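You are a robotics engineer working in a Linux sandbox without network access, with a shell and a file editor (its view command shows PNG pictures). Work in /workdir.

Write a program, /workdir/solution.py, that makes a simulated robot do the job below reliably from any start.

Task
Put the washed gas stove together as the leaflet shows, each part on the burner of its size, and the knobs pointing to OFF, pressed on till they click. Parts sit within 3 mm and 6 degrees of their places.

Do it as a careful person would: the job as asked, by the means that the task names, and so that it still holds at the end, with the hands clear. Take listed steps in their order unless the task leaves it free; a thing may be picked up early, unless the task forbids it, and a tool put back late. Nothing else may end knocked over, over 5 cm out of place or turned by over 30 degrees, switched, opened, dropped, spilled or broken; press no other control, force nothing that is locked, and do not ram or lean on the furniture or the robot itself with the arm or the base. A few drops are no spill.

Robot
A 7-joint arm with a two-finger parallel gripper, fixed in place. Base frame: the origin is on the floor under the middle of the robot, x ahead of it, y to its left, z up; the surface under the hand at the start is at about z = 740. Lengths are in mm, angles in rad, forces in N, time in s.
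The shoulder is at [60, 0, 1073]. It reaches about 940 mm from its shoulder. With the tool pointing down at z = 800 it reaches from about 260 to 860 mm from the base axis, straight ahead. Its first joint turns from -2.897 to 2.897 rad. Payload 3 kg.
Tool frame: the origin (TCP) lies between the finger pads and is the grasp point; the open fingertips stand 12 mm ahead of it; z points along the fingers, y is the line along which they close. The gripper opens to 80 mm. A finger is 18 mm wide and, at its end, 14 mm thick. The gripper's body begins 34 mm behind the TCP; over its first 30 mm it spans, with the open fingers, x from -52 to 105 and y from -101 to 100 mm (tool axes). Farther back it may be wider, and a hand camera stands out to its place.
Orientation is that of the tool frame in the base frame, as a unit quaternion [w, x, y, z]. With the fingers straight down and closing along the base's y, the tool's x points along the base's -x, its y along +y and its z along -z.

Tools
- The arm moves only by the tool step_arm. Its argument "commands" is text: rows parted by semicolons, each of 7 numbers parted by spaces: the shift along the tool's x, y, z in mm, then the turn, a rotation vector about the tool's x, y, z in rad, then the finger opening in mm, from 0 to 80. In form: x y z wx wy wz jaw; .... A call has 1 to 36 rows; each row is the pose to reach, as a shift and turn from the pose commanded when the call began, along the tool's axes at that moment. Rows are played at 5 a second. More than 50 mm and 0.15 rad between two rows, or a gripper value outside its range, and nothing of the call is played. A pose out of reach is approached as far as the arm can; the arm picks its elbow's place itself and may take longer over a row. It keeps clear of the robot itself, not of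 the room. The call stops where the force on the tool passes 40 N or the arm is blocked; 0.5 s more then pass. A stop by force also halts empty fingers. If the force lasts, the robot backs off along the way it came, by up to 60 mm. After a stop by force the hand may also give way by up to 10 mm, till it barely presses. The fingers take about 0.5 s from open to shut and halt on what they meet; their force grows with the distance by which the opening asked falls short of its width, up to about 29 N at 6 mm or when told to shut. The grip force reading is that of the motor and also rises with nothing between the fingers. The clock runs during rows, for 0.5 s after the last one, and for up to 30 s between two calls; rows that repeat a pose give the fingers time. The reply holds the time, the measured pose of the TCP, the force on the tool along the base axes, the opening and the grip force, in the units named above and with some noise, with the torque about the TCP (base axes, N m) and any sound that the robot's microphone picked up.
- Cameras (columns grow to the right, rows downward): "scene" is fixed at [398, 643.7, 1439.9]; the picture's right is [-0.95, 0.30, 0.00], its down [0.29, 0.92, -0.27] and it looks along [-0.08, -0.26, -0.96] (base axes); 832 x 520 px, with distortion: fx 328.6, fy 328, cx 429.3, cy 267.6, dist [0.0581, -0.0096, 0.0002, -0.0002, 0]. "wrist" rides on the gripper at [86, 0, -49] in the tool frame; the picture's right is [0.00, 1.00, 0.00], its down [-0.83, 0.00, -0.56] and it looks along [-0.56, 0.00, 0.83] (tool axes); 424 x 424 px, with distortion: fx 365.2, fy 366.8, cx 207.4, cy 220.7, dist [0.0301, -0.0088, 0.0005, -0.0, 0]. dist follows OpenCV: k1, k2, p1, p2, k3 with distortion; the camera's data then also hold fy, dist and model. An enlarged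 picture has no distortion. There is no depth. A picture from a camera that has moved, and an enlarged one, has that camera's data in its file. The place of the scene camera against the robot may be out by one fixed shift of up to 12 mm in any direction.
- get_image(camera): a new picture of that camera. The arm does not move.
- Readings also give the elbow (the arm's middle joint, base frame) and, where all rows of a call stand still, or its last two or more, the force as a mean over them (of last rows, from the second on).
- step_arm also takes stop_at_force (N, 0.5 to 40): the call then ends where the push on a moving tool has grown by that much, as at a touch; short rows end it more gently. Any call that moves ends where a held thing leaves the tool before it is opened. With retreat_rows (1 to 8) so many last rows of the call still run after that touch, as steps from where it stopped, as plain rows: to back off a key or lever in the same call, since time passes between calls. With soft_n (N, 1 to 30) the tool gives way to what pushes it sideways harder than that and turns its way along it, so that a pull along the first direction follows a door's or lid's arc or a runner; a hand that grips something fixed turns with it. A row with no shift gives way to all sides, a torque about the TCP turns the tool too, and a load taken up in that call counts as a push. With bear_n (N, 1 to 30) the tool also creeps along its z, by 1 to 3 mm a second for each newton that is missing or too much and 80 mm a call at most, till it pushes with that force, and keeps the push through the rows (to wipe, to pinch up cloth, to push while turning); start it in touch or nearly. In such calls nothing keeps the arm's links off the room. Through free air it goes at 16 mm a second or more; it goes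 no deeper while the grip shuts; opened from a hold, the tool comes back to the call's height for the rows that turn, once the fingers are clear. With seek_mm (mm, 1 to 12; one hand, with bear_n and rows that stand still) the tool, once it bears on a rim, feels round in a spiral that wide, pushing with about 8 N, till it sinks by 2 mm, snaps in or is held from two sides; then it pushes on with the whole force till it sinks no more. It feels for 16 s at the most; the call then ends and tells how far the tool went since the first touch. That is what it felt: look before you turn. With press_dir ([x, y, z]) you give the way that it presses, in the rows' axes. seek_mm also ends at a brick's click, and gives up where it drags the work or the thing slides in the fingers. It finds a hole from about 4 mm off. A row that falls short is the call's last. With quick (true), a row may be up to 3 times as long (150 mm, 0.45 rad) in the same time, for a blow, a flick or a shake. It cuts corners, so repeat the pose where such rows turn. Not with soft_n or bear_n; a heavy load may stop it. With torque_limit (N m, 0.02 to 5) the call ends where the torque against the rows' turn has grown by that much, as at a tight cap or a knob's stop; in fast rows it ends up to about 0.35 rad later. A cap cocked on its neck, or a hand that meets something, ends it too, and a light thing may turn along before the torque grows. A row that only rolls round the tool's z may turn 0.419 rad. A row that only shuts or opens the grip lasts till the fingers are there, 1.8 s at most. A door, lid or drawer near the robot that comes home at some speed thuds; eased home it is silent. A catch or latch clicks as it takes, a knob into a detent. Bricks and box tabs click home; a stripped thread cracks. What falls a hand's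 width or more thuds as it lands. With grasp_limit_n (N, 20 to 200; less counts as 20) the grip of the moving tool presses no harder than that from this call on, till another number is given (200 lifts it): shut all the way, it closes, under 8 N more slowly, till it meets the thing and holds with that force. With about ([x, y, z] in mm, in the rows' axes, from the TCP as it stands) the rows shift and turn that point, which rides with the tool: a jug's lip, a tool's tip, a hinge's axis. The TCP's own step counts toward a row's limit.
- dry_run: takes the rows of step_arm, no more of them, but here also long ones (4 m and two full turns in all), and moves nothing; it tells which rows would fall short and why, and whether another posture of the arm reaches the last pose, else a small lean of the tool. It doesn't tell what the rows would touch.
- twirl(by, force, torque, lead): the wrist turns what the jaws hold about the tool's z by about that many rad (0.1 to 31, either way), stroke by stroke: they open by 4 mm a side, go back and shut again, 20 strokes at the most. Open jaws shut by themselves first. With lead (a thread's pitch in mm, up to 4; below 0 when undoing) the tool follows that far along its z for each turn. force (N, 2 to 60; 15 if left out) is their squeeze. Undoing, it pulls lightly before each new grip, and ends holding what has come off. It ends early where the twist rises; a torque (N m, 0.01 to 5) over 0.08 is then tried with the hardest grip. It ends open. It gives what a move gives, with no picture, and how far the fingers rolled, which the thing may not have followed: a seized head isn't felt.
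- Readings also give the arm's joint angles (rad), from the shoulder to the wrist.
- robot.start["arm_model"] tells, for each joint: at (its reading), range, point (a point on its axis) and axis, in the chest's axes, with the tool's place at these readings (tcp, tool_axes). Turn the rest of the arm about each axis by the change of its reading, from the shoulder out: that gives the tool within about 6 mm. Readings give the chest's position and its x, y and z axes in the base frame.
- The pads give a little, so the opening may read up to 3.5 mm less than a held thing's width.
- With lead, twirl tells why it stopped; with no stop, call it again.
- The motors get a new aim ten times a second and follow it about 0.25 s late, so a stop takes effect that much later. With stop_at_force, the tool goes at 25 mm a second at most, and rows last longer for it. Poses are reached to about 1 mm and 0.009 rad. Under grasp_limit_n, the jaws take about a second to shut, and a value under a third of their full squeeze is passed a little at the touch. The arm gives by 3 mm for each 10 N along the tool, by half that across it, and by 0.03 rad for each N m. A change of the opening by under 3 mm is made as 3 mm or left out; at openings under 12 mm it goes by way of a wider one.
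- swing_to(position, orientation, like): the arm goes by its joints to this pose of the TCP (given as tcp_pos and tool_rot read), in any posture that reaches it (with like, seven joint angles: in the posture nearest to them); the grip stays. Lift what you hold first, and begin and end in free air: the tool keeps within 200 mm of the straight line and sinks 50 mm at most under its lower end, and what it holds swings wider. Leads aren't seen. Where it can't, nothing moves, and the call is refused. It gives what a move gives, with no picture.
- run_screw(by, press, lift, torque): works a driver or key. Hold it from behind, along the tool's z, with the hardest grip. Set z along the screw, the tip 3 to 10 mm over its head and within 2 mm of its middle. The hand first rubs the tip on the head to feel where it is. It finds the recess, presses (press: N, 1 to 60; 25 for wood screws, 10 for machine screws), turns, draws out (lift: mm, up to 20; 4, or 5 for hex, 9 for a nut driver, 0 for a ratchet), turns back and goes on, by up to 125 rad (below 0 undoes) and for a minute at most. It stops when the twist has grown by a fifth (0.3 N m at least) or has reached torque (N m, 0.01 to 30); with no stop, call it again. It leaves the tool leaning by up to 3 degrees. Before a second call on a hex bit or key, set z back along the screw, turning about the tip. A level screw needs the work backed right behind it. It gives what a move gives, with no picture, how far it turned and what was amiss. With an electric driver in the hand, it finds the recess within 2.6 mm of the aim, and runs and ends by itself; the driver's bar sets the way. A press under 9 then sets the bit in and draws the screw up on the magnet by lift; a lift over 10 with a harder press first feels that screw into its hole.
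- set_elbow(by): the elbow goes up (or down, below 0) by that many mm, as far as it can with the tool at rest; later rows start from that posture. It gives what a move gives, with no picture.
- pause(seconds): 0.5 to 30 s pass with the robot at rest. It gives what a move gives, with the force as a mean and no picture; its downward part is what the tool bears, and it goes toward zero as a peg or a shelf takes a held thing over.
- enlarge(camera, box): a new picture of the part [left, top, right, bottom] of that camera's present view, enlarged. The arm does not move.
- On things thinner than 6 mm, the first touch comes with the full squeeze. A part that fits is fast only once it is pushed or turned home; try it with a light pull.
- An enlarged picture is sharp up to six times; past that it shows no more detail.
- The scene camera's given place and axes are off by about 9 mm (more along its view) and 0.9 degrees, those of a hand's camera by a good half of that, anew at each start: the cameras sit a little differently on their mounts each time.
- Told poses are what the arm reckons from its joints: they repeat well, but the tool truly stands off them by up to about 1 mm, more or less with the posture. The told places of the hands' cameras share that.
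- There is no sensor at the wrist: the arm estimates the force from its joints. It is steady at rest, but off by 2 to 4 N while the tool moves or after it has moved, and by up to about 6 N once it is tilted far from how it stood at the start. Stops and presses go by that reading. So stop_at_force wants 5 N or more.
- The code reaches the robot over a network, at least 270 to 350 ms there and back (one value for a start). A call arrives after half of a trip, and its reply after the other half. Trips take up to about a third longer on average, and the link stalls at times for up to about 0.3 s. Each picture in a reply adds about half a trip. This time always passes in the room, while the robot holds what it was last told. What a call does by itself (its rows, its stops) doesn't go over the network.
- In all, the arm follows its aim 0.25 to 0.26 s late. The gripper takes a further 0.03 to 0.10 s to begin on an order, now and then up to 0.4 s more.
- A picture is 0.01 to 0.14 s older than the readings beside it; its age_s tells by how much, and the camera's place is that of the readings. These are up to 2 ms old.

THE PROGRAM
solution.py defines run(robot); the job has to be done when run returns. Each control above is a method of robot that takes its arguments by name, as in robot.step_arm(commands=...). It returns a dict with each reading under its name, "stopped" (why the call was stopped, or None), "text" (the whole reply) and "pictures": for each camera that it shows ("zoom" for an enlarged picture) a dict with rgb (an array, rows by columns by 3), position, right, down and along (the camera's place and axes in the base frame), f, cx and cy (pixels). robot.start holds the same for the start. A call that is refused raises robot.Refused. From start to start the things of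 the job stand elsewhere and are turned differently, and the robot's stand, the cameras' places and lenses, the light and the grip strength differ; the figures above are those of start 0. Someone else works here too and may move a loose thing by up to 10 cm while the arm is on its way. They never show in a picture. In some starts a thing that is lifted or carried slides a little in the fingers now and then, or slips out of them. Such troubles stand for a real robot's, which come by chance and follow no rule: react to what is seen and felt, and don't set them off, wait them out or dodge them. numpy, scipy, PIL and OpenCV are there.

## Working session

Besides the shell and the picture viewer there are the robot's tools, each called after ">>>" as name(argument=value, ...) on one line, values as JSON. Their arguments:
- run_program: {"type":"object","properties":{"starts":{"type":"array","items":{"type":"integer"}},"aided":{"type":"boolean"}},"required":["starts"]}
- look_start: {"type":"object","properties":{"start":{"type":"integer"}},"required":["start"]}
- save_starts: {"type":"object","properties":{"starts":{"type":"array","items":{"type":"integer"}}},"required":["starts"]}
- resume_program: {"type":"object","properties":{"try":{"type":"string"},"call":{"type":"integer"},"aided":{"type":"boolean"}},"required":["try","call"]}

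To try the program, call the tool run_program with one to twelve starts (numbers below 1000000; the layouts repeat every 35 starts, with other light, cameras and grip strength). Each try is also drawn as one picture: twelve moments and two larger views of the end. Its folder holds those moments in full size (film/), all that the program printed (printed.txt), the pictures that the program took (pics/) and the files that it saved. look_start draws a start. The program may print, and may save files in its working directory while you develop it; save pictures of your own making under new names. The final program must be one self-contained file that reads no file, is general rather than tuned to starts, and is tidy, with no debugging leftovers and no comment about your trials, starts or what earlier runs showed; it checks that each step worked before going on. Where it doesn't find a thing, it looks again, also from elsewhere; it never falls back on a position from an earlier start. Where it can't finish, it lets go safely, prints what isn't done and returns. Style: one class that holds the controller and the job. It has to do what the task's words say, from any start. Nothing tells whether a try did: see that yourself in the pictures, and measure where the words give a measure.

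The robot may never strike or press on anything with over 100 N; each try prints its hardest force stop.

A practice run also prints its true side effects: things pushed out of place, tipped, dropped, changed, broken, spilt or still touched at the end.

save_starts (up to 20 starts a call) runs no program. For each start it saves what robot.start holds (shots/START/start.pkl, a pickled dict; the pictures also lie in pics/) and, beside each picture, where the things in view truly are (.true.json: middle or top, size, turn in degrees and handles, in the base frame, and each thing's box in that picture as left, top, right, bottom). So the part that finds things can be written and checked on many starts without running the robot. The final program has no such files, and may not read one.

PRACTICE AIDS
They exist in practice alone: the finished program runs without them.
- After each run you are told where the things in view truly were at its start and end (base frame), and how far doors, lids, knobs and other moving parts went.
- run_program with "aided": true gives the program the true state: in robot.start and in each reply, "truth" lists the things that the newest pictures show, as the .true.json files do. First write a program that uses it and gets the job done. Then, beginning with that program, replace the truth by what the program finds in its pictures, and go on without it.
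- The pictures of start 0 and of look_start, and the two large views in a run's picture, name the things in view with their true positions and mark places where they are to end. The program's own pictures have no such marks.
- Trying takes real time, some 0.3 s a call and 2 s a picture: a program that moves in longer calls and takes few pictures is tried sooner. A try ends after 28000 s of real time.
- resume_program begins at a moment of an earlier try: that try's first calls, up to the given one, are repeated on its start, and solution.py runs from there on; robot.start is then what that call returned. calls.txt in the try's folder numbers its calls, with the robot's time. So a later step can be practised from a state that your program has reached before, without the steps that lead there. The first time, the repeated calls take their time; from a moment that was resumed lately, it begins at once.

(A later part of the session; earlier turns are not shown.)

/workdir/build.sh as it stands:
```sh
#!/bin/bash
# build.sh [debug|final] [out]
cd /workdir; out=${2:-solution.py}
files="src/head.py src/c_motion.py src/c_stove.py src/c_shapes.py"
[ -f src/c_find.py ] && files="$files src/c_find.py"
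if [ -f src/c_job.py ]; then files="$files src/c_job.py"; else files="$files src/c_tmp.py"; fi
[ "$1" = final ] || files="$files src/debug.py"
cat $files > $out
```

```bash
cd /workdir && cat src/c_job.py
```

```text
    # ------------------------------------------------------------------ choosing grips

    def grips(self, part, for_pressing, finely):
        """Ways to hold a part: the tool's pose in the part's frame, the opening, the width that
        the fingers should then read, and a cost."""
        across, around = 2 * self.radius(part), range(0, 360, 5 if finely else 15)
        pitches = range(-66, 67, 3) if finely else (0, -10, 10, -20, 20, -28, 28, -36, 36, -44, 44)
        frame = np.eye(4)
        # Each hold: yaws, the pinched point, the roll, the level of the fingertips, the width, a cost.
        if self.overturned(part, part.pose):
            waist, axis = apply(part.pose, [0, 0, WAIST[part.kind]]), part.pose[:3, 2]
            frame = np.linalg.inv(part.pose) @ shift(*waist) @ turn(z=np.arctan2(axis[1], axis[0]))
            floor = max(self.lowest(part, part.pose), self.height_at(self.height_maps(part)[-1], waist))
            holds = [(around if axis[2] < -0.99 else (0, 180), (0, 0, 0), 0, max(floor + 0.5 - waist[2], -depth),
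                      across, cost) for depth, cost in ((10, 0), (4, 3))]
        elif part.kind == "drip dish":
            holds = [(around, (0, -61 * side, 8.5), -9 * side, 4.6, 0, 0) for side in (-1, 1)]
        elif part.kind == "burner crown":
            holds = [(around, (0, 0, 14), 0, 4, across, 0), (around, (0, 0, 14), 0, 10, across, 2)]
        elif part.kind == "burner cap":
            holds = [(around, (0, 0, 9), 0, 4, across, 0), (around, (0, 0, 9), 0, 7, across, 3)]
        elif part.kind == "pan support":
            holds = [(range(45, 360, 90), (43 * side, 0, 49), 0, 40, 6, 0.3 * (side > 0)) for side in (-1, 1)]
        else:
            holds = [((90, 270), (0, 0, 21), 0, 16.5, 11, 0)]
            if for_pressing:
                pitches = 0, -6, 6
            else:
                holds += [(around, (0, 0, 9), 0, 3, across, 1), (around, (0, 0, 12), 0, 9.5, across, 3)]
        grips = []
        for (yaws, pinch, roll, tips, width, cost), pitch in product(holds, pitches):
            sin, cos = np.sin(pitch * DEG), np.cos(pitch * DEG)
            x = 10 * np.clip(sin, -0.5, 0.5)
            z = 12 - (pinch[2] - tips - abs(10 - abs(x)) * abs(sin)) / cos
            hold = shift(*pinch) @ DOWN @ turn(x=roll * DEG) @ turn(y=-pitch * DEG) @ shift(-x, 0, -z)
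            grips += [SimpleNamespace(pose=frame @ turn(z=yaw * DEG) @ hold, opening=min(width + 14, 80),
                                      width=width, cost=cost + (pitch / 20) ** 2) for yaw in yaws]
        return grips

    def plan(self, part, goals, for_pressing=False):
        """The best grip with which the part can be taken and also be put at one of the goals."""
        if not goals:
            return None
        maps = self.height_maps(part)
        plan = self.best_grip(part, self.grips(part, for_pressing, False), goals, maps)
        if plan.cost > 12 and not for_pressing:
            finer = self.best_grip(part, self.grips(part, for_pressing, True), goals, maps)
            plan = min(plan, finer, key=lambda option: option.cost)
        return plan if np.isfinite(plan.cost) else None

    def best_grip(self, part, grips, goals, maps):
        """Weighs grips by reach and room at both ends. Those that were tried in vain count as worse."""
        picks = np.array([part.pose @ grip.pose for grip in grips])
        costs = (np.array([grip.cost for grip in grips]) + self.strain(picks)
                 + 0.5 * self.strain(picks @ shift(z=-STAND_OFF))
                 + (picks[:, 2, 1] / 0.25) ** 2 + (1 - picks[:, 2, 2] ** 2) * 3)
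        for old in part.tried:
            costs += 1.5 * ((np.linalg.norm((picks - old)[:, :3, 3], axis=1) < 12)
                            & (np.abs(picks[:, :3, 1] @ old[:3, 1]) > 0.95))
        best = SimpleNamespace(cost=np.inf)
        for i in np.argsort(costs):
            if costs[i] >= best.cost - 0.5:
                break
            cost = costs[i] + max(self.crowding(pose, grips[i].opening, maps)
                                  for pose in (picks[i], picks[i] @ shift(z=-STAND_OFF)))
            if cost < best.cost:
                goal, further = self.choose_goal(picks[i], grips[i].pose, grips[i].opening, goals, maps)
                if cost + further < best.cost:
                    best = SimpleNamespace(grip=grips[i], goal=goal, cost=cost + further)
        return best

    def choose_goal(self, start, grip, opening, goals, maps):
        """Of the poses at which a part may end, the one best reached from a tool pose."""
        def raised(pose):
            return shift(z=max(0.0, self.stove[2, 3] + 70 - pose[2, 3])) @ pose

        tools = np.array(goals) @ grip
        slope = np.abs(tools[:, 2, 1])
        costs = np.where(slope < 0.2, 5 * slope + 0.5 * self.strain(tools @ shift(z=-STAND_OFF)), np.inf)
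        for i in np.flatnonzero(np.isfinite(costs)):
            way = np.array(self.line(raised(start), raised(tools[i]), 120.0, eased=False, swing=0.4))
            costs[i] += 6 * np.isinf(self.strain(way)).mean() + 0.06 * len(way)
        best, cost = self.cheapest(tools, costs, opening, maps)
        return None if best is None else goals[best], cost

    def seat(self, part, burner):
        return self.stove @ shift(BURNERS[burner], STEM_Y * (part.kind == "knob"), SEAT_LEVEL[part.kind])

    def seats(self, part, burner):
        step = {"pan support": 90, "knob": 360}.get(part.kind, 15)
        return [self.seat(part, burner) @ turn(z=yaw * DEG) for yaw in range(0, 360, step)]

    @staticmethod
    def misplacement(part, pose, goal):
        """How far a pose is from a goal: aside and above in mm, tipped and turned in degrees."""
        local = np.linalg.inv(goal) @ pose
        yaw = np.arctan2(local[1, 0] - local[0, 1], local[0, 0] + local[1, 1])
        turned = {"pan support": wrap(4 * yaw) / 4, "knob": yaw}.get(part.kind, 0.0)
        return np.hypot(*local[:2, 3]), local[2, 3], np.arccos(min(local[2, 2], 1)) / DEG, abs(turned) / DEG

    # ------------------------------------------------------------------ taking and putting

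    def approach(self, part, goals, for_pressing):
        """Brings the open hand before a part, till a close look confirms the planned grip."""
        overturned = self.overturned(part, part.pose)
        for _ in range(6):
            plan = self.plan(part, goals, for_pressing)
            if plan is None or self.overturned(part, part.pose) != overturned:
                break
            self.jaw = plan.grip.opening
            if not self.travel(part.pose @ plan.grip.pose @ shift(z=-STAND_OFF)):
                part.tried.append(part.pose @ plan.grip.pose)
            view = self.look()
            pose, quality = self.locate(part, part.pose, [view])
            if quality < GOOD_FIT or not (part.strayed or self.looks_right(part, pose, [view])):
                self.look_for(part, part.pose[:3, 3])
                continue
            found = self.true_dish(part, pose, view) if part.kind == "drip dish" else part
            found.pose = pose
            if found is not part:
                self.look_for(part, pose[:3, 3])
                continue
            target = pose @ plan.grip.pose
            if (np.all(np.abs(difference(self.tool @ shift(z=STAND_OFF), target)) < np.repeat([8, 0.12], 3))
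                    and np.isfinite(self.crowding(target, self.jaw, self.height_maps(part)))):
                return plan
        return None

    def take(self, part, goals, for_pressing=False):
        """Grips a part and lifts it. If it is held, returns the goal that suits the grip."""
        plan = self.approach(part, goals, for_pressing)
        if plan is None:
            return None
        target = part.pose @ plan.grip.pose
        part.tried.append(target)
        if not (self.glide(target @ shift(z=-26), 12) and self.still_there(part) and self.creep(target)):
            self.glide(self.aim @ shift(z=-STAND_OFF), 12)
            return None
        self.grip(0, 5)
        self.hold = SimpleNamespace(grip=plan.grip, origin=part.pose)
        if not self.fingers_full():
            self.let_go()
            return None
        self.held, part.in_hand, part.burner = part, np.linalg.inv(self.tool) @ part.pose, None
        if abs(part.pose[2, 3] - self.board_level()) < 2.5 and part.pose[2, 2] > np.cos(3 * DEG):
            self.vacated.append(shift(*part.pose[:2, 3], self.board_level()))
        start = self.aim
        self.play(self.line(start, shift(z=12) @ start, 3) + self.line(shift(z=12) @ start, shift(z=37) @ start, 8))
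        return plan.goal if self.check_load() else None

    def still_there(self, part):
        """A last look before the fingers go round a part."""
        view = self.look()
        free = self.clear_of_others(view, part, part.pose)
        pose, quality = self.fit(part, part.pose, [view], [free], (4, 4, 3, 0.06, 0.06, 0.05), True)
        return quality > 0.52 and np.linalg.norm((pose - part.pose)[:3, 3]) < 4

    def creep(self, goal):
        """A slow move that gives up only at a touch that is felt again and again."""
        return any(self.glide(goal, 1.0, stop_at_force=force) for force in (8, 9))

    def fingers_full(self):
        return abs(self.width - self.hold.grip.width) < 4.5

    def let_go(self):
        self.held = None
        self.grip(self.hold.grip.opening, 3)
        start = self.aim
        self.play(self.line(start, start @ shift(z=-20), 4)
                  + self.line(start @ shift(z=-20), start @ shift(z=-STAND_OFF), 20))

    def fit_in_hand(self, part, view):
        """The held part's pose and how well it fits. It may have slid in the fingers, and a wide
        one, which is held off its middle, may have drooped."""
        spread = (3, 3, 3, 0.02, 0.02, 0.02) if part.kind == "knob" else (4, 4, 3, 0.06, 0.06, 0.05)
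        droops = [(0, -0.085), (0, 0.085), (-0.1, 0), (0.1, 0), (0, -0.17), (0, 0.17)] * (self.radius(part) > 50)
        sinks = [shift(*depth * unit(self.tool[2, :3] * [-1, 0, -1])) for depth in (3.5, 6, 9, 12, 15)]
        stages = ([np.eye(4)], sinks + [turn(*axis) for axis in droops[:2]],
                  [shift(x) for x in (-12, -8, -4, 4, 8, 12)],
                  [shift(x, 0, z) @ turn(*axis) for x, z, axis in product((-6, 0, 6), (0, 4), [(0, 0), *droops])])
        pose, quality = self.tool @ part.in_hand, -1.0
        for slides, margin, enough in zip(stages, (0.0, 0.03, 0.05, 0.05), (0.92, 0.82, 0.82, 0.82)):
            other = max((self.fit(part, self.tool @ slide @ part.in_hand, [view], [view.free], spread, True)
                         for slide in slides), key=lambda fit: fit[1])
            if other[1] > quality + margin:
                pose, quality = other
            if quality > enough:
                break
        return pose, quality

    def check_load(self):
        """Measures how the part sits in the fingers. If it is gone, it is searched for."""
        part = self.held
        if self.fingers_full():
            pose, quality = self.fit_in_hand(part, self.look())
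            if quality > GOOD_FIT:
                part.in_hand = np.linalg.inv(self.tool) @ pose
            if quality > GOOD_FIT or self.hold.grip.width > 0:
                return True
        self.let_go()
        self.look_for(part, (self.tool @ shift(z=STAND_OFF) @ part.in_hand)[:3, 3])
        return False

    def carry(self, goal):
        """Brings the held part to a pose; tells whether it is there and still held."""
        for _ in range(2):
            arrived = self.travel(goal @ np.linalg.inv(self.held.in_hand))
            if not self.check_load():
                break
            if arrived:
                return True
        return False

    def lower(self, goal, engagement):
        """Lowers the held part onto a goal till it is borne; returns how far above it stays."""
        part = self.held
        target = goal @ np.linalg.inv(part.in_hand)
        above, entry = shift(z=engagement + 6) @ target, shift(z=engagement + 3) @ target
        if self.play(self.line(self.aim, above, 1.5, False) + self.line(above, entry, 1.2, False) + [entry],
                     stop_at_force=12):
            self.aim[:2, 3] += 0.7 * (self.tool - self.aim)[:2, 3]
            self.play([entry] + self.line(entry, shift(z=-3) @ target, 0.8, False), stop_at_force=6)
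        part.pose = self.tool @ part.in_hand
        return self.tool[2, 3] - target[2, 3]

    def put(self, goal, engagement):
        """Carries the held part to a goal and sets it down, trying a little to each side if it
        catches on the way in. Tells whether it rests there, still in the fingers."""
        part, hover = self.held, shift(z=engagement + 16) @ goal
        if not self.carry(hover):
            return False
        for offset in (np.zeros(3), *circle(1.4, 0, np.arange(0, 360, 90) * DEG),
                       *circle(2.8, 0, np.arange(30, 360, 60) * DEG)):
            if part.kind == "knob":
                offset = offset + self.mark_offset(self.last_view)
            if self.lower(shift(*offset) @ goal, engagement) < max(engagement / 2, 4) or not engagement:
                return True
            self.glide(hover @ np.linalg.inv(part.in_hand), 6)
            if not self.check_load():
                break
        return False

    def put_back(self):
        """Returns a part that is still held to where it was taken, or else sets it straight down."""
        part = self.held
        if part and not self.put(self.hold.origin, 0) and self.held:
            self.glide(shift(z=self.board_level() - (self.tool @ part.in_hand)[2, 3]) @ self.aim, 1.0, stop_at_force=6)
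            part.pose = self.tool @ part.in_hand
        if self.held:
            self.let_go()

    def press(self):
        """Pushes the held knob down its stem, a little at a time, till it clicks."""
        start = self.aim
        for _ in range(13):
            if self.heard_click() or not self.glide(shift(z=-1.5) @ self.aim, 0.55, pressing=True):
                break
        clicked = self.heard_click()
        self.glide(shift(z=self.tool[2, 3] - start[2, 3] + 0.5) @ start, 2, pressing=True)
        return clicked

    def heard_click(self):
        return any(sound in line for line in self.reply["text"].splitlines() if "heard" in line
                   for sound in ("snap", "click"))

    def is_seated(self, part, burner, view, allowed):
        """Measures a part on its seat, if need be from a second side. One that is farther aside than
        allowed, or not down and straight, counts as loose again, as does all that rests on it."""
        seat = min(self.seats(part, burner), key=lambda seat: np.abs(seat - part.pose).max())
        views = [view]
        for again in (False, True):
            if again:
                views.append(self.look_at(seat[:3, 3], 110 + 1.5 * self.radius(part), 34, 75))
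            pose, quality = self.locate(part, seat, views)
            aside, above, tipped, turned = self.misplacement(part, pose, seat)
            if quality > 0.55 and aside < allowed and abs(above) < 2.6 and tipped < 4.5 and turned < 4.5:
                part.pose, part.burner = seat, burner
                return True
        part.pose, part.burner = pose, None
        for other in self.parts:
            if other.burner == burner and KINDS.index(part.kind) < KINDS.index(other.kind) < KINDS.index("knob"):
                other.burner = None
        return False

    def loose_parts(self, but=None):
        return [part for part in self.parts if not part.burner and part is not but]

    def blockers(self, part, burner):
        """The other loose parts that lie over a seat, the highest first."""
        seat = self.seat(part, burner)
        return sorted((other for other in self.loose_parts(part) if other.pose is not None
                       and other.pose[2, 3] > self.stove[2, 3] - 20
                       and np.linalg.norm((other.pose - seat)[:2, 3]) < self.radius(part) + self.radius(other)),
                      key=lambda other: -apply(other.pose, self.shape(other).corners)[:, 2].max())

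    def is_covered(self, part):
        return part.pose is not None and any(
            other.pose is not None and other.pose[2, 3] > part.pose[2, 3] + 6
            and np.linalg.norm((other.pose - part.pose)[:2, 3]) < self.radius(part) + self.radius(other) - 4
            for other in self.loose_parts(part))

    def clear_spots(self, part, on_plate):
        """Empty places on the front of the top plate, or else where parts lay before."""
        heights = self.height_maps(part)[0]
        spots = [self.stove @ shift(x, -120) for x in (-85, 85, 228)] if on_plate else self.vacated
        footprint = np.vstack([circle(share * self.radius(part), 0, np.arange(25)) for share in (0.3, 0.7, 1.0)])
        return [spot for spot in spots if self.height_at(heights, apply(spot, footprint)).max() < spot[2, 3] + 1]

    def free_spots(self, part):
        """Poses at which a part can wait for its turn."""
        knob = part.kind == "knob"
        return [spot @ turn(z=yaw * DEG) for spot in self.clear_spots(part, knob)
                for yaw in (range(-75, 136, 15) if knob else range(0, 360, 30))]

    def righting_poses(self, part, tilt):
        """Poses just over the top plate in which a part is tilted towards the front. A cap or crown,
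        which would roll off on its side, is held so low that the stove's edge swings it round in
        the fingers on the way in."""
        lean, waist = turn(x=tilt * DEG), shift(z=-WAIST[part.kind])
        spins = [lean @ turn(z=spin * DEG) @ waist for spin in range(0, 360, 5)]
        highest = np.inf if part.kind == "knob" else 15.5
        return [spot @ shift(z=min(2.5 - self.lowest(part, spin), highest)) @ spin
                for spot in self.clear_spots(part, True) for spin in spins]

    def turn_up(self, part):
        """Turns an overturned part, each time as far as a change of the hand's lean allows; tells
        whether it is upright in the end. Below the top plate, where room is tight, an easy grip comes first."""
        for _ in range(3):
            if not self.overturned(part, part.pose):
                break
            unturned = self.righting_poses(part, 180 if part.pose[2, 2] < -0.5 else 90)
            if self.plan(part, unturned) is None:
                self.make_room(part, unturned)
            options = (self.righting_poses(part, tilt) for tilt in (0, 25, 50, 90, 100, 110, 180)
                       if np.cos(min(tilt + 85, 180) * DEG) <= part.pose[2, 2])
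            limit = 20 if part.pose[2, 3] > self.stove[2, 3] - 10 else 9
            goal = self.take(part, min(options, key=lambda goals: max(self.effort(part, goals), limit)))
            if goal is not None and self.carry(shift(*self.stove[:3, 1] * -80) @ goal):
                self.glide(goal @ np.linalg.inv(part.in_hand), 3)
                self.let_go()
                part.pose = goal
            self.put_back()
            self.look_for(part, part.pose[:3, 3])
        return not self.overturned(part, part.pose)

    def set_aside(self, part):
        if self.overturned(part, part.pose):
            return self.turn_up(part)
        goal = self.take(part, self.free_spots(part))
        if goal is not None and self.put(goal, 0):
            self.let_go()
            return True
        self.put_back()
        return False

    def effort(self, part, goals, for_pressing=False):
        plan = self.plan(part, goals, for_pressing)
        return np.inf if plan is None else plan.cost

    def make_room(self, part, goals):
        """Sets aside a loose neighbour that leaves the hand no room at a part or at its goals."""
        others = [other for other in self.loose_parts(part)
                  if other.pose is not None and not self.overturned(other, other.pose)]
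        for other in sorted(others, key=lambda other: min(np.linalg.norm((other.pose - pose)[:3, 3])
                                                          for pose in (part.pose, *goals[:1])))[:4]:
            lying, other.pose = other.pose, None
            in_the_way = self.plan(part, goals) is not None
            other.pose = lying
            if in_the_way and self.set_aside(other):
                return

    def rescue_knobs(self):
        """Sets aside at once any knob that the assembled burners would put out of reach."""
        others, knobs = self.parts[:-3], self.parts[-3:]
        for knob in knobs:
            if knob.pose is None:
                continue
            lying = [part.pose for part in others]
            for part, burner in zip(others, cycle(BURNERS)):
                part.pose = self.seat(part, burner)
            later = min(self.effort(knob, self.seats(knob, "small"), True), self.effort(knob, self.free_spots(knob)))
            for part, pose in zip(others, lying):
                part.pose = pose
            if later > 6 and self.effort(knob, self.free_spots(knob)) < later - 2:
                self.set_aside(knob)

    def install(self, part, burner):
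        """One try at taking a part and seating it; tells whether it worked."""
        knob, seats = part.kind == "knob", self.seats(part, burner)
        if part.pose is None:
            self.look_for(part, self.stove[:3, 3])
        if not (self.turn_up(part) and all(self.set_aside(other) for other in self.blockers(part, burner))):
            return False
        relayed = knob and self.effort(part, seats, True) > 7
        goals = self.free_spots(part) if relayed else seats
        if self.plan(part, goals) is None:
            self.make_room(part, goals)
        if relayed and not self.set_aside(part) and self.plan(part, seats, True) is None:
            return False
        goal = self.take(part, seats, knob)
        if goal is None or not self.put(goal, ENGAGEMENT[part.kind]):
            self.put_back()
            return False
        clicked = not knob or self.press()
        self.let_go()
        if self.is_seated(part, burner, self.look(), 2.0 if part.failures < 3 else 2.7) and not clicked:
            part.burner = None
        return part.burner is not None

    # ------------------------------------------------------------------ the job

    @staticmethod
    def name(part):
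        return f"{part.size} {part.kind}" if part.size else part.kind

    def install_all(self):
        """Seats the loose parts kind by kind. One that lies under another, or gives trouble, waits
        behind the others of its kind."""
        while loose := self.loose_parts():
            part = min(loose, key=lambda part: (KINDS.index(part.kind), self.is_covered(part), part.failures,
                                                part.pose is None))
            if part.failures >= 7:
                raise RuntimeError(f"the {self.name(part)} could not be seated")
            taken = [other.burner for other in self.parts if other.kind == part.kind]
            burner = part.size or min((burner for burner in BURNERS if burner not in taken),
                                      key=lambda burner: len(self.blockers(part, burner)))
            if not self.install(part, burner):
                part.failures += 1
                part.strayed = True
                self.identify([self.look_at(part.pose[:3, 3], 330, 22, 70 * (part.failures % 3) - 50)])

    def inspect(self):
        """Looks at each burner once more; tells whether all is still in place. Dishes and crowns are
        largely hidden by now, but the supports enclose the dishes and the caps rest on the crowns."""
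        for burner in ("large", "medium", "small"):
            view = self.look_at(apply(self.stove, [BURNERS[burner], -50, 20]), 290, 20, 0)
            for part in self.parts:
                if part.burner == burner and part.kind not in ("drip dish", "burner crown"):
                    self.is_seated(part, burner, view, 2.9)
        return not self.loose_parts()

    def assemble(self):
        self.find_stove()
        self.calibrate()
        self.survey()
        self.rescue_knobs()
        for _ in range(3):
            self.install_all()
            if self.inspect():
                return

    def run(self):
        """Does the job, ends with the hand empty and clear, and prints what is left undone."""
        for step in (self.assemble, self.put_back):
            try:
                step()
            except (RuntimeError, self.robot.Refused) as reason:
                print(f"Stopped: {reason}")
        self.glide(shift(z=max(0.0, COUNTER_Z + 240 - self.aim[2, 3])) @ self.aim)
        undone = [self.name(part) for part in self.loose_parts()]
        print(f"Not done: {', '.join(undone)}" if undone else "The stove is put together.")


def run(robot):
    StoveAssembler(robot).run()
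```

```bash
cd /workdir && cat src/head.py src/c_motion.py; cat src/debug.py
```

```text
"""Puts the washed gas stove together: dishes, crowns, caps, pan supports, then the knobs.

Everything is found with the wrist camera, which is first calibrated on the red flame marks of
the stove. Parts are located by fitting their shapes to the edges in the pictures: where they
lie, in the fingers, and once more on their seats. Grips and paths are checked against a height
map of the surroundings and against the reach of the arm.

Poses are 4 x 4 matrices in the base frame, lengths in mm. The stove's frame has its origin on
the top plate under the middle burner, x to the right and y to the back. A part's frame has its
origin under the middle of the part and z up; a knob points along its y.
"""
from contextlib import suppress
from itertools import cycle, product
from types import SimpleNamespace

import cv2
import numpy as np
from scipy.ndimage import maximum_filter
from scipy.optimize import least_squares
from scipy.spatial.transform import Rotation

COUNTER_Z = 740.0
STOVE_HEIGHT = 66.0
BOARD_HEIGHT = 8.0
BURNERS = {"large": -170.0, "small": 0.0, "medium": 170.0}
SOCKET_RADIUS = {"large": 28.0, "small": 18.0, "medium": 23.0}
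STEM_Y = -130.0
FLAME_MARKS = np.array([[x + dx, y, 0.5] for x in BURNERS.values()
                        for dx, y in ((-29.5, -131.0), (-21.0, -155.8))])
SHOULDER = np.array([60.0, 0.0, 1073.0])
DOWN = np.diag([-1.0, 1.0, -1.0, 1.0])
MAP_CORNER, MAP_CELL, MAP_SIZE = np.array([-500.0, -1100.0]), 2.0, (1150, 900)
# Room kept round things, how far under the top of the boards the fingertips may go, and the cost of it.
MARGINS = ((15, 0, 0.0), (10, 0, 0.6), (6, 0, 2.0), (4, 2, 5.0), (2, BOARD_HEIGHT, 12.0))
OUTLINE, CREASE, GROOVE, PAINT = 1, 2, 3, 4
KINDS = ("drip dish", "burner crown", "burner cap", "pan support", "knob")
SIZED = KINDS[:3]
MIDDLE = dict(zip(KINDS, (6.0, 13.0, 9.0, 10.0, 13.0)))
SEAT_LEVEL = dict(zip(KINDS, (0.0, 10.0, 24.0, 0.0, 3.0)))
ENGAGEMENT = dict(zip(KINDS, (18.0, 8.0, 6.0, 12.0, 12.0)))
WAIST = {"burner crown": 14.0, "burner cap": 8.75, "knob": 7.5}
# How a knob can lie other than upright: its tilt, the direction of that, and its turn about its own axis.
KNOB_RESTS = [*product([180], range(0, 180, 45), [0]), *product([134], range(0, 360, 15), [0]),
              *product([90], range(0, 360, 30), range(0, 360, 45))]
YAWS = {"knob": range(0, 360, 30), "pan support": range(0, 90, 10)}
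# The slants that are searched for a stray part: a number of steps, and their direction.
LEANS = [(0, 0), *((steps, towards) for steps in (1, 2, 3) for towards in range(0, 360, 60 // steps))]
LOOKALIKES = {"drip dish": ["pan support"], "pan support": [], **dict.fromkeys(WAIST, list(WAIST))}
# How far a part may be off a guessed pose, along and about the base's axes.
LYING_FLAT, LYING_ASKEW = (15, 15, 4, 0.04, 0.04, 0.3), (15, 15, 8, 0.4, 0.4, 0.4)
LEANING = (20, 20, 20, 0.4, 0.4, 0.4)
GOOD_FIT = 0.6
STAND_OFF = 70.0
MOST_TWIST = 0.6
DEG = np.pi / 180


def shift(x=0.0, y=0.0, z=0.0):
    pose = np.eye(4)
    pose[:3, 3] = x, y, z
    return pose


def turn(x=0.0, y=0.0, z=0.0):
    pose = np.eye(4)
    pose[:3, :3] = cv2.Rodrigues(np.array([x, y, z], float))[0]
    return pose


def nudge(change):
    return shift(*change[:3]) @ turn(*change[3:6])


def difference(start, end):
    """The shift and rotation vector that lead from one pose to the other, in the first's axes."""
    step = np.linalg.inv(start) @ end
    return np.r_[step[:3, 3], Rotation.from_matrix(step[:3, :3]).as_rotvec()]


def apply(pose, points):
    return np.asarray(points, float) @ pose[:3, :3].T + pose[:3, 3]


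def unit(vectors):
    return vectors / (np.linalg.norm(vectors, axis=-1, keepdims=True) + 1e-12)


def wrap(angle):
    return (angle + np.pi) % (2 * np.pi) - np.pi


def block(xs, ys, zs):
    return np.array(list(product(xs, ys, zs)), float)


def circle(radius, z, angles):
    return np.c_[radius * np.cos(angles), radius * np.sin(angles), np.full(len(angles), z)]


class StoveAssembler:
    """Holds the controller and the job."""

    def __init__(self, robot):
        self.robot = robot
        self.note(robot.start)
        self.aim = self.tool.copy()
        self.jaw = float(np.clip(self.width, 0, 80))
        self.mount = np.linalg.inv(self.tool) @ self.told_camera(robot.start["pictures"]["wrist"])
        self.camera_error = np.zeros(6)
        self.last_view = None
        self.stove = None
        self.leaflet = None
        self.leaflet_half_width = 270
        self.parts = [SimpleNamespace(kind=kind, size=size if kind in SIZED else None, pose=None, burner=None,
                                      in_hand=None, strayed=False, failures=0, tried=[])
                      for kind in KINDS for size in BURNERS]
        self.held = None
        self.hold = None
        self.vacated = []
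        self.shapes = {}
        self.hand_clouds = {}

    # ------------------------------------------------------------------ moving

    def note(self, reply):
        w, x, y, z = reply["tool_rot"]
        self.tool = shift(*reply["tcp_pos"])
        self.tool[:3, :3] = Rotation.from_quat([x, y, z, w]).as_matrix()
        self.width = reply["width"]
        self.reply = reply

    def play(self, poses, pressing=False, **options):
        """Moves through the poses, one to a row; tells whether the last one was reached."""
        for first in range(0, len(poses), 36):
            rows = poses[first:first + 36]
            commands = "; ".join(" ".join(f"{v:.4f}" for v in (*difference(self.aim, pose), self.jaw))
                                 for pose in rows)
            self.note(self.robot.step_arm(commands=commands, **options))
            if self.reply["stopped"] or "out of reach" in self.reply["text"]:
                self.aim = self.tool.copy()
                return False
            # The robot keeps its own commanded pose; this copy is drawn gently to the readings.
            far = np.linalg.norm(rows[-1][:3, 3] - self.aim[:3, 3]) > 100
            gain = 0.0 if pressing else 0.6 if far else 0.2
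            self.aim = rows[-1] @ nudge(gain * difference(rows[-1], self.tool))
        return True

    @staticmethod
    def heading(pose):
        """Splits a tool pose into the yaw that the last joint can take and the remaining lean."""
        azimuth = np.arctan2(pose[1, 3], pose[0, 3] - SHOULDER[0])
        yaw = np.arctan2(-pose[1, 0] - pose[0, 1], pose[1, 1] - pose[0, 0])
        yaw = azimuth + 0.78 + wrap(yaw - azimuth - 0.78)
        return yaw, difference(turn(z=yaw) @ DOWN, pose)[3:]

    def line(self, start, end, step=30.0, eased=True, swing=0.11):
        """Poses along a straight line, at most a step apart, that keeps away from the shoulder."""
        (yaw0, lean0), (yaw1, lean1) = self.heading(start), self.heading(end)
        track = np.linspace(start[:3, 3], end[:3, 3], 41)
        away = track[:, :2] - SHOULDER[:2]
        radii = np.linalg.norm(away, axis=1, keepdims=True)
        track[:, :2] += unit(away) * np.maximum(0.0, min(380.0, *radii[[0, -1], 0]) - radii)
        lengths = np.r_[0, np.cumsum(np.linalg.norm(np.diff(track, axis=0), axis=1) + 1e-9)]
        span = max(lengths[-1] / step, (abs(yaw1 - yaw0) + np.linalg.norm(lean1 - lean0)) / swing)
        speeds = np.ones(int(span) + (3 if eased else 1))
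        if eased:
            speeds[[0, 1, -2, -1]] = 0.3, 0.7, 0.7, 0.3
        return [shift(*(np.interp(s * lengths[-1], lengths, axis) for axis in track.T))
                @ turn(z=(1 - s) * yaw0 + s * yaw1) @ DOWN @ turn(*((1 - s) * lean0 + s * lean1))
                for s in np.cumsum(speeds) / speeds.sum()]

    def glide(self, goal, step=30.0, **options):
        return self.play(self.line(self.aim, goal, step, step > 5) + [goal], **options)

    def route(self, start, goal, cloud, ground):
        """Up, across and down, no higher than the hand and its load need to clear everything.
        Where the direct way strains the arm, the hand stands upright on the way."""
        middle = self.line(start, goal, np.inf, swing=np.inf)[1]
        upright = shift(*middle[:3, 3]) @ turn(z=self.heading(middle)[0]) @ DOWN
        routes = []
        for stops in ([start, goal], [start, upright, goal]):
            level = -np.inf
            for pose in [start] + [p for a, b in zip(stops, stops[1:]) for p in self.line(a, b, 15.0)]:
                points = apply(pose, cloud)
                level = max(level, pose[2, 3] + np.max(self.height_at(ground, points) - points[:, 2]) + 14)
            corners = [start, *(shift(z=max(0.0, level - pose[2, 3])) @ pose for pose in stops), goal]
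            poses = [pose for a, b in zip(corners, corners[1:]) if np.abs(a - b).max() > 1e-3
                     for pose in self.line(a, b, 28.0 if self.held else 42.0)] + [goal]
            routes.append((np.isinf(self.strain(np.array(poses))).sum(), poses))
            if not routes[-1][0]:
                break
        return min(routes, key=lambda route: route[0])[1]

    def untwist(self, cloud, ground):
        """Takes out the twist that the upper arm gathers on long ways, before that runs the first
        joint to its end."""
        if abs(self.reply["joint angles"][2]) > MOST_TWIST:
            self.note(self.robot.set_elbow(by=150))
        if abs(self.reply["joint angles"][2]) > MOST_TWIST:
            points = apply(self.aim, cloud) + circle(25, 0, np.arange(6) * np.pi / 3)[:, None]
            rise = max(0.0, np.max(self.height_at(ground, points) - points[..., 2]) + 60)
            if rise == 0 or self.glide(shift(z=rise) @ self.aim):
                _, lift, twist, elbow, _, bend, roll = self.reply["joint angles"]
                x, y, _ = self.tool[:3, 3] - 207 * self.tool[:3, 2] - SHOULDER
                posture = [float(np.arctan2(y, x)), float(lift * np.cos(twist)), 0.0, elbow, 0.0, bend, roll]
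                with suppress(self.robot.Refused):
                    self.note(self.robot.swing_to(position=self.reply["tcp_pos"], orientation=self.reply["tool_rot"],
                                                  like=posture))
                    self.aim = self.tool.copy()

    def travel(self, goal):
        """Goes to a pose over everything in the way; tells whether it got there with its load."""
        cloud = np.vstack(self.hand_cloud(max(self.width, self.jaw)))
        if self.held:
            cloud = np.vstack([cloud, apply(self.held.in_hand, self.shape(self.held).corners)])
        ground = self.height_maps(self.held)[0]
        for _ in range(3):
            self.untwist(cloud, ground)
            self.play(self.route(self.aim, goal, cloud, ground))
            if self.reply["stopped"]:
                return False
            if self.reply["elbow"][2] < SHOULDER[2] + 20:
                self.note(self.robot.set_elbow(by=150))
            if np.all(np.abs(difference(self.tool, goal)) < np.repeat([3, 0.04], 3)):
                return True
        return False

    def grip(self, opening, rows):
        self.jaw = float(opening)
        self.play([self.aim] * rows, pressing=True)

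    # ------------------------------------------------------------------ reach and clearance

    @staticmethod
    def strain(poses):
        """How near each tool pose takes the arm to its limits; infinite beyond them."""
        along, facing = poses[:, :3, 2], -poses[:, :3, 0]
        flange = poses[:, :3, 3] - 207 * along - SHOULDER
        forearm = unit(flange * [1, 1, 0]) - [0, 0, 0.5]
        for _ in range(4):
            offset = unit(forearm - along * np.sum(forearm * along, 1, keepdims=True))
            wrist = flange - 88 * offset
            span = np.linalg.norm(wrist, axis=1)
            slope = (np.arcsin(wrist[:, 2] / span) - 0.2116
                     - np.arccos(np.clip((span ** 2 + 47624) / (785.6 * span), -1, 1)))[:, None]
            outward = unit(wrist * [1, 1, 0])
            forearm = outward * np.cos(slope) + [0, 0, 1] * np.sin(slope)
        under = outward * np.sin(slope) - [0, 0, 1] * np.cos(slope)
        twist = np.arctan2(np.abs(np.sum(np.cross(forearm, under) * along, 1)), np.sum(under * along, 1))
        bend = np.arccos(np.clip(np.sum(forearm * along, 1), -1, 1))
        roll = np.arctan2(np.sum(np.cross(offset, facing) * along, 1), np.sum(offset * facing, 1))
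        slack = np.array([(709 - span) / 25, (span - 213) / 30, (bend - 0.22) / 0.3, (2.7 - bend) / 0.4,
                          (1.3 - twist) / 0.6, (2.72 - np.abs(wrap(roll + 0.785))) / 0.4,
                          (1085 - poses[:, 2, 3]) / 5])
        return np.where(slack.min(0) < 0, np.inf, 3 * np.sum(np.clip(1 - slack, 0, 1) ** 2, 0))

    @staticmethod
    def finger_blocks(opening):
        half = opening / 2
        return [np.vstack([block((-10, 10), (side * half, side * (half + thick)), [z])
                           for z, thick in ((12, 14), (-34, 26))]) for side in (-1, 1)]

    def hand_cloud(self, opening):
        """Points on the fingers, and on the rest of the hand, in the tool's frame."""
        def skin(corners, spacing):
            edges = corners[[1, 2, 4]] - corners[0]
            counts = np.ceil(np.linalg.norm(edges, axis=1) / spacing).astype(int) + 1
            grid = block(*(np.linspace(0, 1, n) for n in counts[::-1]))
            grid = grid[((grid == 0) | (grid == 1)).any(1)]
            weights = np.prod(np.where(block(*[(0, 1)] * 3)[None], grid[:, None], 1 - grid[:, None]), 2)
            return weights @ corners

        opening = round(opening)
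        if opening not in self.hand_clouds:
            body = [skin(block(*box), spacing) for *box, spacing in (
                ((-20, 20), (-102, 102), (-34, -55), 7), ((-28, 28), (-102, 102), (-55, -105), 12),
                ((-53, -20), (-18, 18), (-48, -88), 8), ((74, 106), (-18, 18), (-43, -85), 8),
                ((20, 76), (-16, 16), (-62, -100), 10))]
            body += [circle(radius, z, np.arange(0, 360, 15) * DEG)
                     for radius, z in ((50, -110), (60, -140), (65, -180), (80, -220), (90, -270))]
            self.hand_clouds[opening] = (np.vstack([skin(c, 5) for c in self.finger_blocks(opening)]),
                                         np.vstack(body))
        return self.hand_clouds[opening]

    def fixtures(self):
        """Convex blocks for the stove, the leaflet and the fitted back of the counter."""
        if self.stove is None:
            return [block((-500, 1300), (-1100, 1200), [COUNTER_Z + 160])]
        blocks = [block((-262, 262), (-172, 102), [0]), block((195, 215), (100, 122), [-25]),
                  block((-900, 900), (480, 900), [500]), block((470, 900), (275, 480), [220])]
        for size, x in BURNERS.items():
            blocks += [circle(radius, z, np.arange(0, 360, 20) * DEG) + [x, y, 0]
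                       for radius, y, z in ((SOCKET_RADIUS[size], 0, 18), (3, STEM_Y, 15))]
        sides = -self.leaflet_half_width, self.leaflet_half_width
        return ([apply(self.stove, corners) for corners in blocks]
                + [apply(self.leaflet, block(sides, (y, 240), [min(2.1 * (y + 6), 280)])) for y in range(0, 138, 6)])

    def height_maps(self, without=None):
        """The top of everything but one part, widened by each of the margins."""
        blocks = self.fixtures() + [apply(part.pose, piece) for part in self.parts
                                    if part is not without and part.pose is not None
                                    for piece in self.shape(part).pieces]
        heights = np.zeros(MAP_SIZE, np.float32)
        for corners in sorted(blocks, key=lambda corners: corners[:, 2].max()):
            self.fill(heights, (corners[:, :2] - MAP_CORNER) / MAP_CELL, corners[:, 2].max())
        discs = (cv2.getStructuringElement(cv2.MORPH_ELLIPSE, (2 * int(margin / MAP_CELL) + 1,) * 2)
                 for margin, _, _ in MARGINS)
        return [cv2.max(cv2.dilate(heights, disc), float(self.board_level() - depth))
                for disc, (_, depth, _) in zip(discs, MARGINS)]

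    def board_level(self):
        return BOARD_HEIGHT + (COUNTER_Z if self.stove is None else self.stove[2, 3] - STOVE_HEIGHT)

    @staticmethod
    def fill(canvas, corners, value):
        hull = cv2.convexHull(np.rint(np.clip(corners, -4000, 4000) * 16).astype(np.int32))
        cv2.fillConvexPoly(canvas, hull, float(value), shift=4)

    @staticmethod
    def height_at(heights, points):
        cell = np.rint((points[..., :2] - MAP_CORNER) / MAP_CELL).astype(int)
        return heights[cell[..., 1].clip(0, MAP_SIZE[0] - 1), cell[..., 0].clip(0, MAP_SIZE[1] - 1)]

    def crowding(self, pose, opening, maps):
        """How near the hand comes to other things on its way down to a pose."""
        fingers, body = (apply(pose, points) for points in self.hand_cloud(opening))
        for heights, (margin, _, cost) in zip(maps, MARGINS):
            under_body = np.maximum(self.height_at(heights, body), self.board_level())
            if (np.all(fingers[:, 2] > self.height_at(heights, fingers) - 0.3)
                    and np.all(body[:, 2] > under_body + 1.5 + 0.6 * margin)):
                return cost
        return np.inf

    def cheapest(self, poses, costs, opening, maps):
        """Of tool poses with their own costs, the best one that is in reach and clear of things."""
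        costs = np.asarray(costs) + self.strain(np.array(poses))
        best, lowest = None, np.inf
        for i in np.argsort(costs):
            if costs[i] >= lowest:
                break
            cost = costs[i] + self.crowding(poses[i], opening, maps)
            if cost < lowest:
                best, lowest = i, cost
        return best, lowest



# ---- development wrapper
import pickle, time, traceback, sys
np.set_printoptions(suppress=True, precision=2, linewidth=200)
class Spy:
    def __init__(s, robot):
        s.r = robot; s.start = robot.start; s.Refused = robot.Refused; s.truth = robot.start.get('truth'); s.calls = 0; s.t = 0
    def __getattr__(s, name):
        f = getattr(s.r, name)
        def g(**kw):
            o = f(**kw); s.calls += 1; s.t = o.get('t', s.t)
            if o.get('truth') is not None and name in ('get_image', 'enlarge'): s.truth = o['truth']
            ex = [l[:170] for l in o['text'].split('\n')[7:] if not l.startswith(('joint', 'elbow', 'chest', 'stops so', 'gripper_force', 'width')) and 'changed by as much' not in l] if name == 'step_arm' else []
            if ex: print('   !', s.calls, sys._getframe(2).f_code.co_name, sys._getframe(3).f_code.co_name, ex, np.round(o['tcp_pos']))
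            return o
        return g
class Debug(StoveAssembler):
    def __init__(s, robot):
        s.log = []; s.moves = []; s.qs = []; s.summary = []; s.events = []; s.tries = 0
        StoveAssembler.__init__(s, Spy(robot))
    def note(s, reply):
        StoveAssembler.note(s, reply)
        s.moves.append((s.robot.calls, s.tool.copy(), reply['joint angles'], reply['elbow'], reply['ft_force'], reply['width'], reply['stopped'], getattr(s, 'aim', None)))
    def view_of(s, picture):
        v = StoveAssembler.view_of(s, picture)
        p = dict(picture); p['rgb'] = cv2.imencode('.png', picture['rgb'])[1]
        f = sys._getframe(1); tags = []
        while f is not None and f.f_code.co_name not in ('run', 'assemble'): tags.append(f.f_code.co_name); f = f.f_back
        v.index = len(s.log)
        s.log.append(dict(tag='<'.join(tags[1:]), picture=p, truth=s.robot.truth, width=s.width, tool=s.tool.copy(), call=s.robot.calls, stove=s.stove, error=s.camera_error.copy(), mount=s.mount, leaflet=s.leaflet,
                          parts=[dict(vars(q), tried=list(q.tried)) for q in s.parts], held=None if s.held is None else [q is s.held for q in s.parts].index(True)))
        return v
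    def adjust(s, sightings):
        e = StoveAssembler.adjust(s, sightings); s.last_adjust = (len(sightings), sum(len(q.marks) for q in sightings), round(e, 3)); return e
    def calibrate(s):
        StoveAssembler.calibrate(s)
        print('calibrated', s.last_adjust, s.camera_error * [1, 1, 1, 1000, 1000, 1000], 'stove', s.stove[:3, 3], round(np.degrees(np.arctan2(s.stove[1, 0], s.stove[0, 0])), 2), 'pics', len(s.log))
    def tr(s, part, pose):
        if not s.robot.truth: return ''
        half = {'drip dish': 6, 'burner crown': 10, 'burner cap': 7.5, 'pan support': 27, 'knob': 13.5}[part.kind]
        c = apply(pose, [0, 0, half]); T = [t for t in s.robot.truth if t['name'].endswith(s.name(part))]
        if not T: return 'truth none'
        t = min(T, key=lambda t: np.linalg.norm(c - t['centre'])); dy = np.degrees(np.arctan2(pose[1, 0] - pose[0, 1], pose[0, 0] + pose[1, 1])) - t['yaw']
        dy = {'knob': (dy + 180) % 360 - 180, 'pan support': (dy + 45) % 90 - 45}.get(part.kind, 0)
        return f"vs truth {(c - t['centre']).round(1)} tilt {np.degrees(np.arccos(min(1, pose[2, 2]))):.1f}/{t['tilt']} dyaw {dy:.1f}"
    def local(s, pose): return apply(np.linalg.inv(s.stove), pose[:3, 3]).round()
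    def survey(s):
        StoveAssembler.survey(s)
        print('leaflet', s.local(s.leaflet), round(np.degrees(difference(s.stove, s.leaflet)[5])), s.leaflet_half_width, 'missing', [s.name(p) for p in s.parts if p.pose is None])
    def install(s, part, burner):
        print('==', s.name(part), burner, None if part.pose is None else s.local(part.pose), 'call', s.robot.calls)
        ok = StoveAssembler.install(s, part, burner)
        if not ok: s.events.append('FAIL ' + s.name(part))
        return ok
    def set_aside(s, part):
        print('-- aside', s.local(part.pose)); s.events.append('aside'); return StoveAssembler.set_aside(s, part)
    def look_for(s, part, near):
        print('  LOOKFOR', s.name(part), 'pic', len(s.log)); s.events.append('lookfor ' + s.name(part)); StoveAssembler.look_for(s, part, near); print('  found', s.local(part.pose), s.tr(part, part.pose))
    def plan(s, part, goals, for_pressing=False):
        plan = StoveAssembler.plan(s, part, goals, for_pressing)
        if sys._getframe(1).f_code.co_name == 'approach':
            if plan is None: print('  plan NONE')
            else:
                T = part.pose @ plan.grip.pose; G = plan.goal @ plan.grip.pose; az = lambda T: np.arctan2(T[1, 3], T[0, 3] - 60)
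                print(f'  plan c{plan.cost:.1f} lean {np.degrees(np.arccos(min(1, -T[2, 2]))):.0f}->{np.degrees(np.arccos(min(1, -G[2, 2]))):.0f} w{plan.grip.width:.0f} yaw {np.degrees(s.heading(T)[0] - az(T)):.0f}->{np.degrees(s.heading(G)[0] - az(G)):.0f}')
        return plan
    def locate(s, part, guess, views, fresh=False):
        pose, q = StoveAssembler.locate(s, part, guess, views, fresh); s.last_q = q
        if not fresh: print(f'  locate pic {views[-1].index} q {q:.2f} moved', (pose - guess)[:3, 3].round(1), s.tr(part, pose))
        return pose, q
    def fit(s, *a, **k):
        r = StoveAssembler.fit(s, *a, **k); s.qs.append(r[1]); return r
    def still_there(s, part):
        s.qs = []; ok = StoveAssembler.still_there(s, part); print(f'  still pic {len(s.log) - 1} {ok} q {s.qs[0]:.2f}', '' if ok else s.tr(part, part.pose))
        if not ok: s.events.append('moved ' + s.name(part))
        return ok
    def make_room(s, part, goals):
        print('  MAKEROOM'); s.events.append('room ' + s.name(part)); StoveAssembler.make_room(s, part, goals)
    def check_load(s):
        part = s.held; s.qs = []; w = s.width; n = len(s.log)
        ok = StoveAssembler.check_load(s); plan = s.hold
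        d = difference(np.linalg.inv(plan.grip.pose), part.in_hand); d[:3] = part.in_hand[:3, 3] - np.linalg.inv(plan.grip.pose)[:3, 3]
        print(f'  load pic {n} {ok} w {w} q {s.qs[0] if s.qs else -1:.2f}/{max(s.qs[:37], default=-1):.2f} off', d[:3].round(1), np.degrees(d[3:]).round(1), s.tr(part, s.tool @ part.in_hand) if ok else '')
        return ok
    def glide(s, goal, step=30.0, **o):
        ok = StoveAssembler.glide(s, goal, step, **o); who = sys._getframe(1).f_code.co_name
        if who == '<genexpr>' and not ok or who == 'press' and (s.heard_click() or not ok): print('   ', who, 'err', (s.tool - goal)[:3, 3].round(1), 'F', s.reply['ft_force'], 'w', s.width)
        return ok
    def lower(s, goal, engagement):
        h = StoveAssembler.lower(s, goal, engagement); T = goal @ np.linalg.inv(s.held.in_hand)
        print('    put err', (s.tool - T)[:3, 3].round(1) + [0, 0, 3], 'entry', (s.moves[-2][1] - T)[:2, 3].round(1), 'F', s.reply['ft_force'], 'w', s.width)
        if h > 4: s.events.append('catch ' + s.name(s.held))
        return h
    def untwist(s, cloud, ground):
        q = s.reply['joint angles']; c = s.robot.calls; T = s.tool; StoveAssembler.untwist(s, cloud, ground)
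        if s.robot.calls > c: print('  untwist', c, s.robot.calls - c, np.array(q[:3]), '->', np.array(s.reply['joint angles'][:3]), (s.tool - T)[:3, 3].round())
    def is_seated(s, part, burner, view, allowed):
        ok = StoveAssembler.is_seated(s, part, burner, view, allowed)
        print('  SEATED' if ok else '  NOT SEATED', s.tr(part, s.seat(part, burner)))
        if not ok: s.events.append('not seated ' + s.name(part))
        return ok
    def misplacement(s, part, pose, goal):
        m = StoveAssembler.misplacement(part, pose, goal); print('  misplacement', np.round(m, 1)); return m
def run(robot):
    t0 = time.process_time(); d = Debug(robot); out = sys.stdout; sys.stdout = open('diag.txt', 'w'); err = ''
    try: d.run()
    except Exception: err = traceback.format_exc(); print(err)
    finally:
        sys.stdout.close(); sys.stdout = out; print(err[-300:], open('diag.txt').read().splitlines()[-1][:200], ', '.join('%s x%d' % kv for kv in __import__('collections').Counter(d.events).items()).replace('burner ', '').replace('drip ', '').replace(' x1,', ','))
        pickle.dump(dict(log=d.log, moves=d.moves, stove=d.stove, error=d.camera_error), open('log.pkl', 'wb'))
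        print('calls', d.robot.calls, 'pics', len(d.log), 'sim', d.robot.t, 'cpu', round(time.process_time() - t0))
```

```bash
cd /workdir && export OMP_NUM_THREADS=1 && ./build.sh final tmp/final_v5.py && ./build.sh debug && python -c "import solution" && awk 'length>120' tmp/final_v5.py | wc -l && md5sum tmp/final_v5.py && ls runs | tail -3
```

```text
0
ad29d49bd3eb25de8f24956a10bf6aa4  tmp/final_v5.py
053_start194
054_start194
055_start194
```

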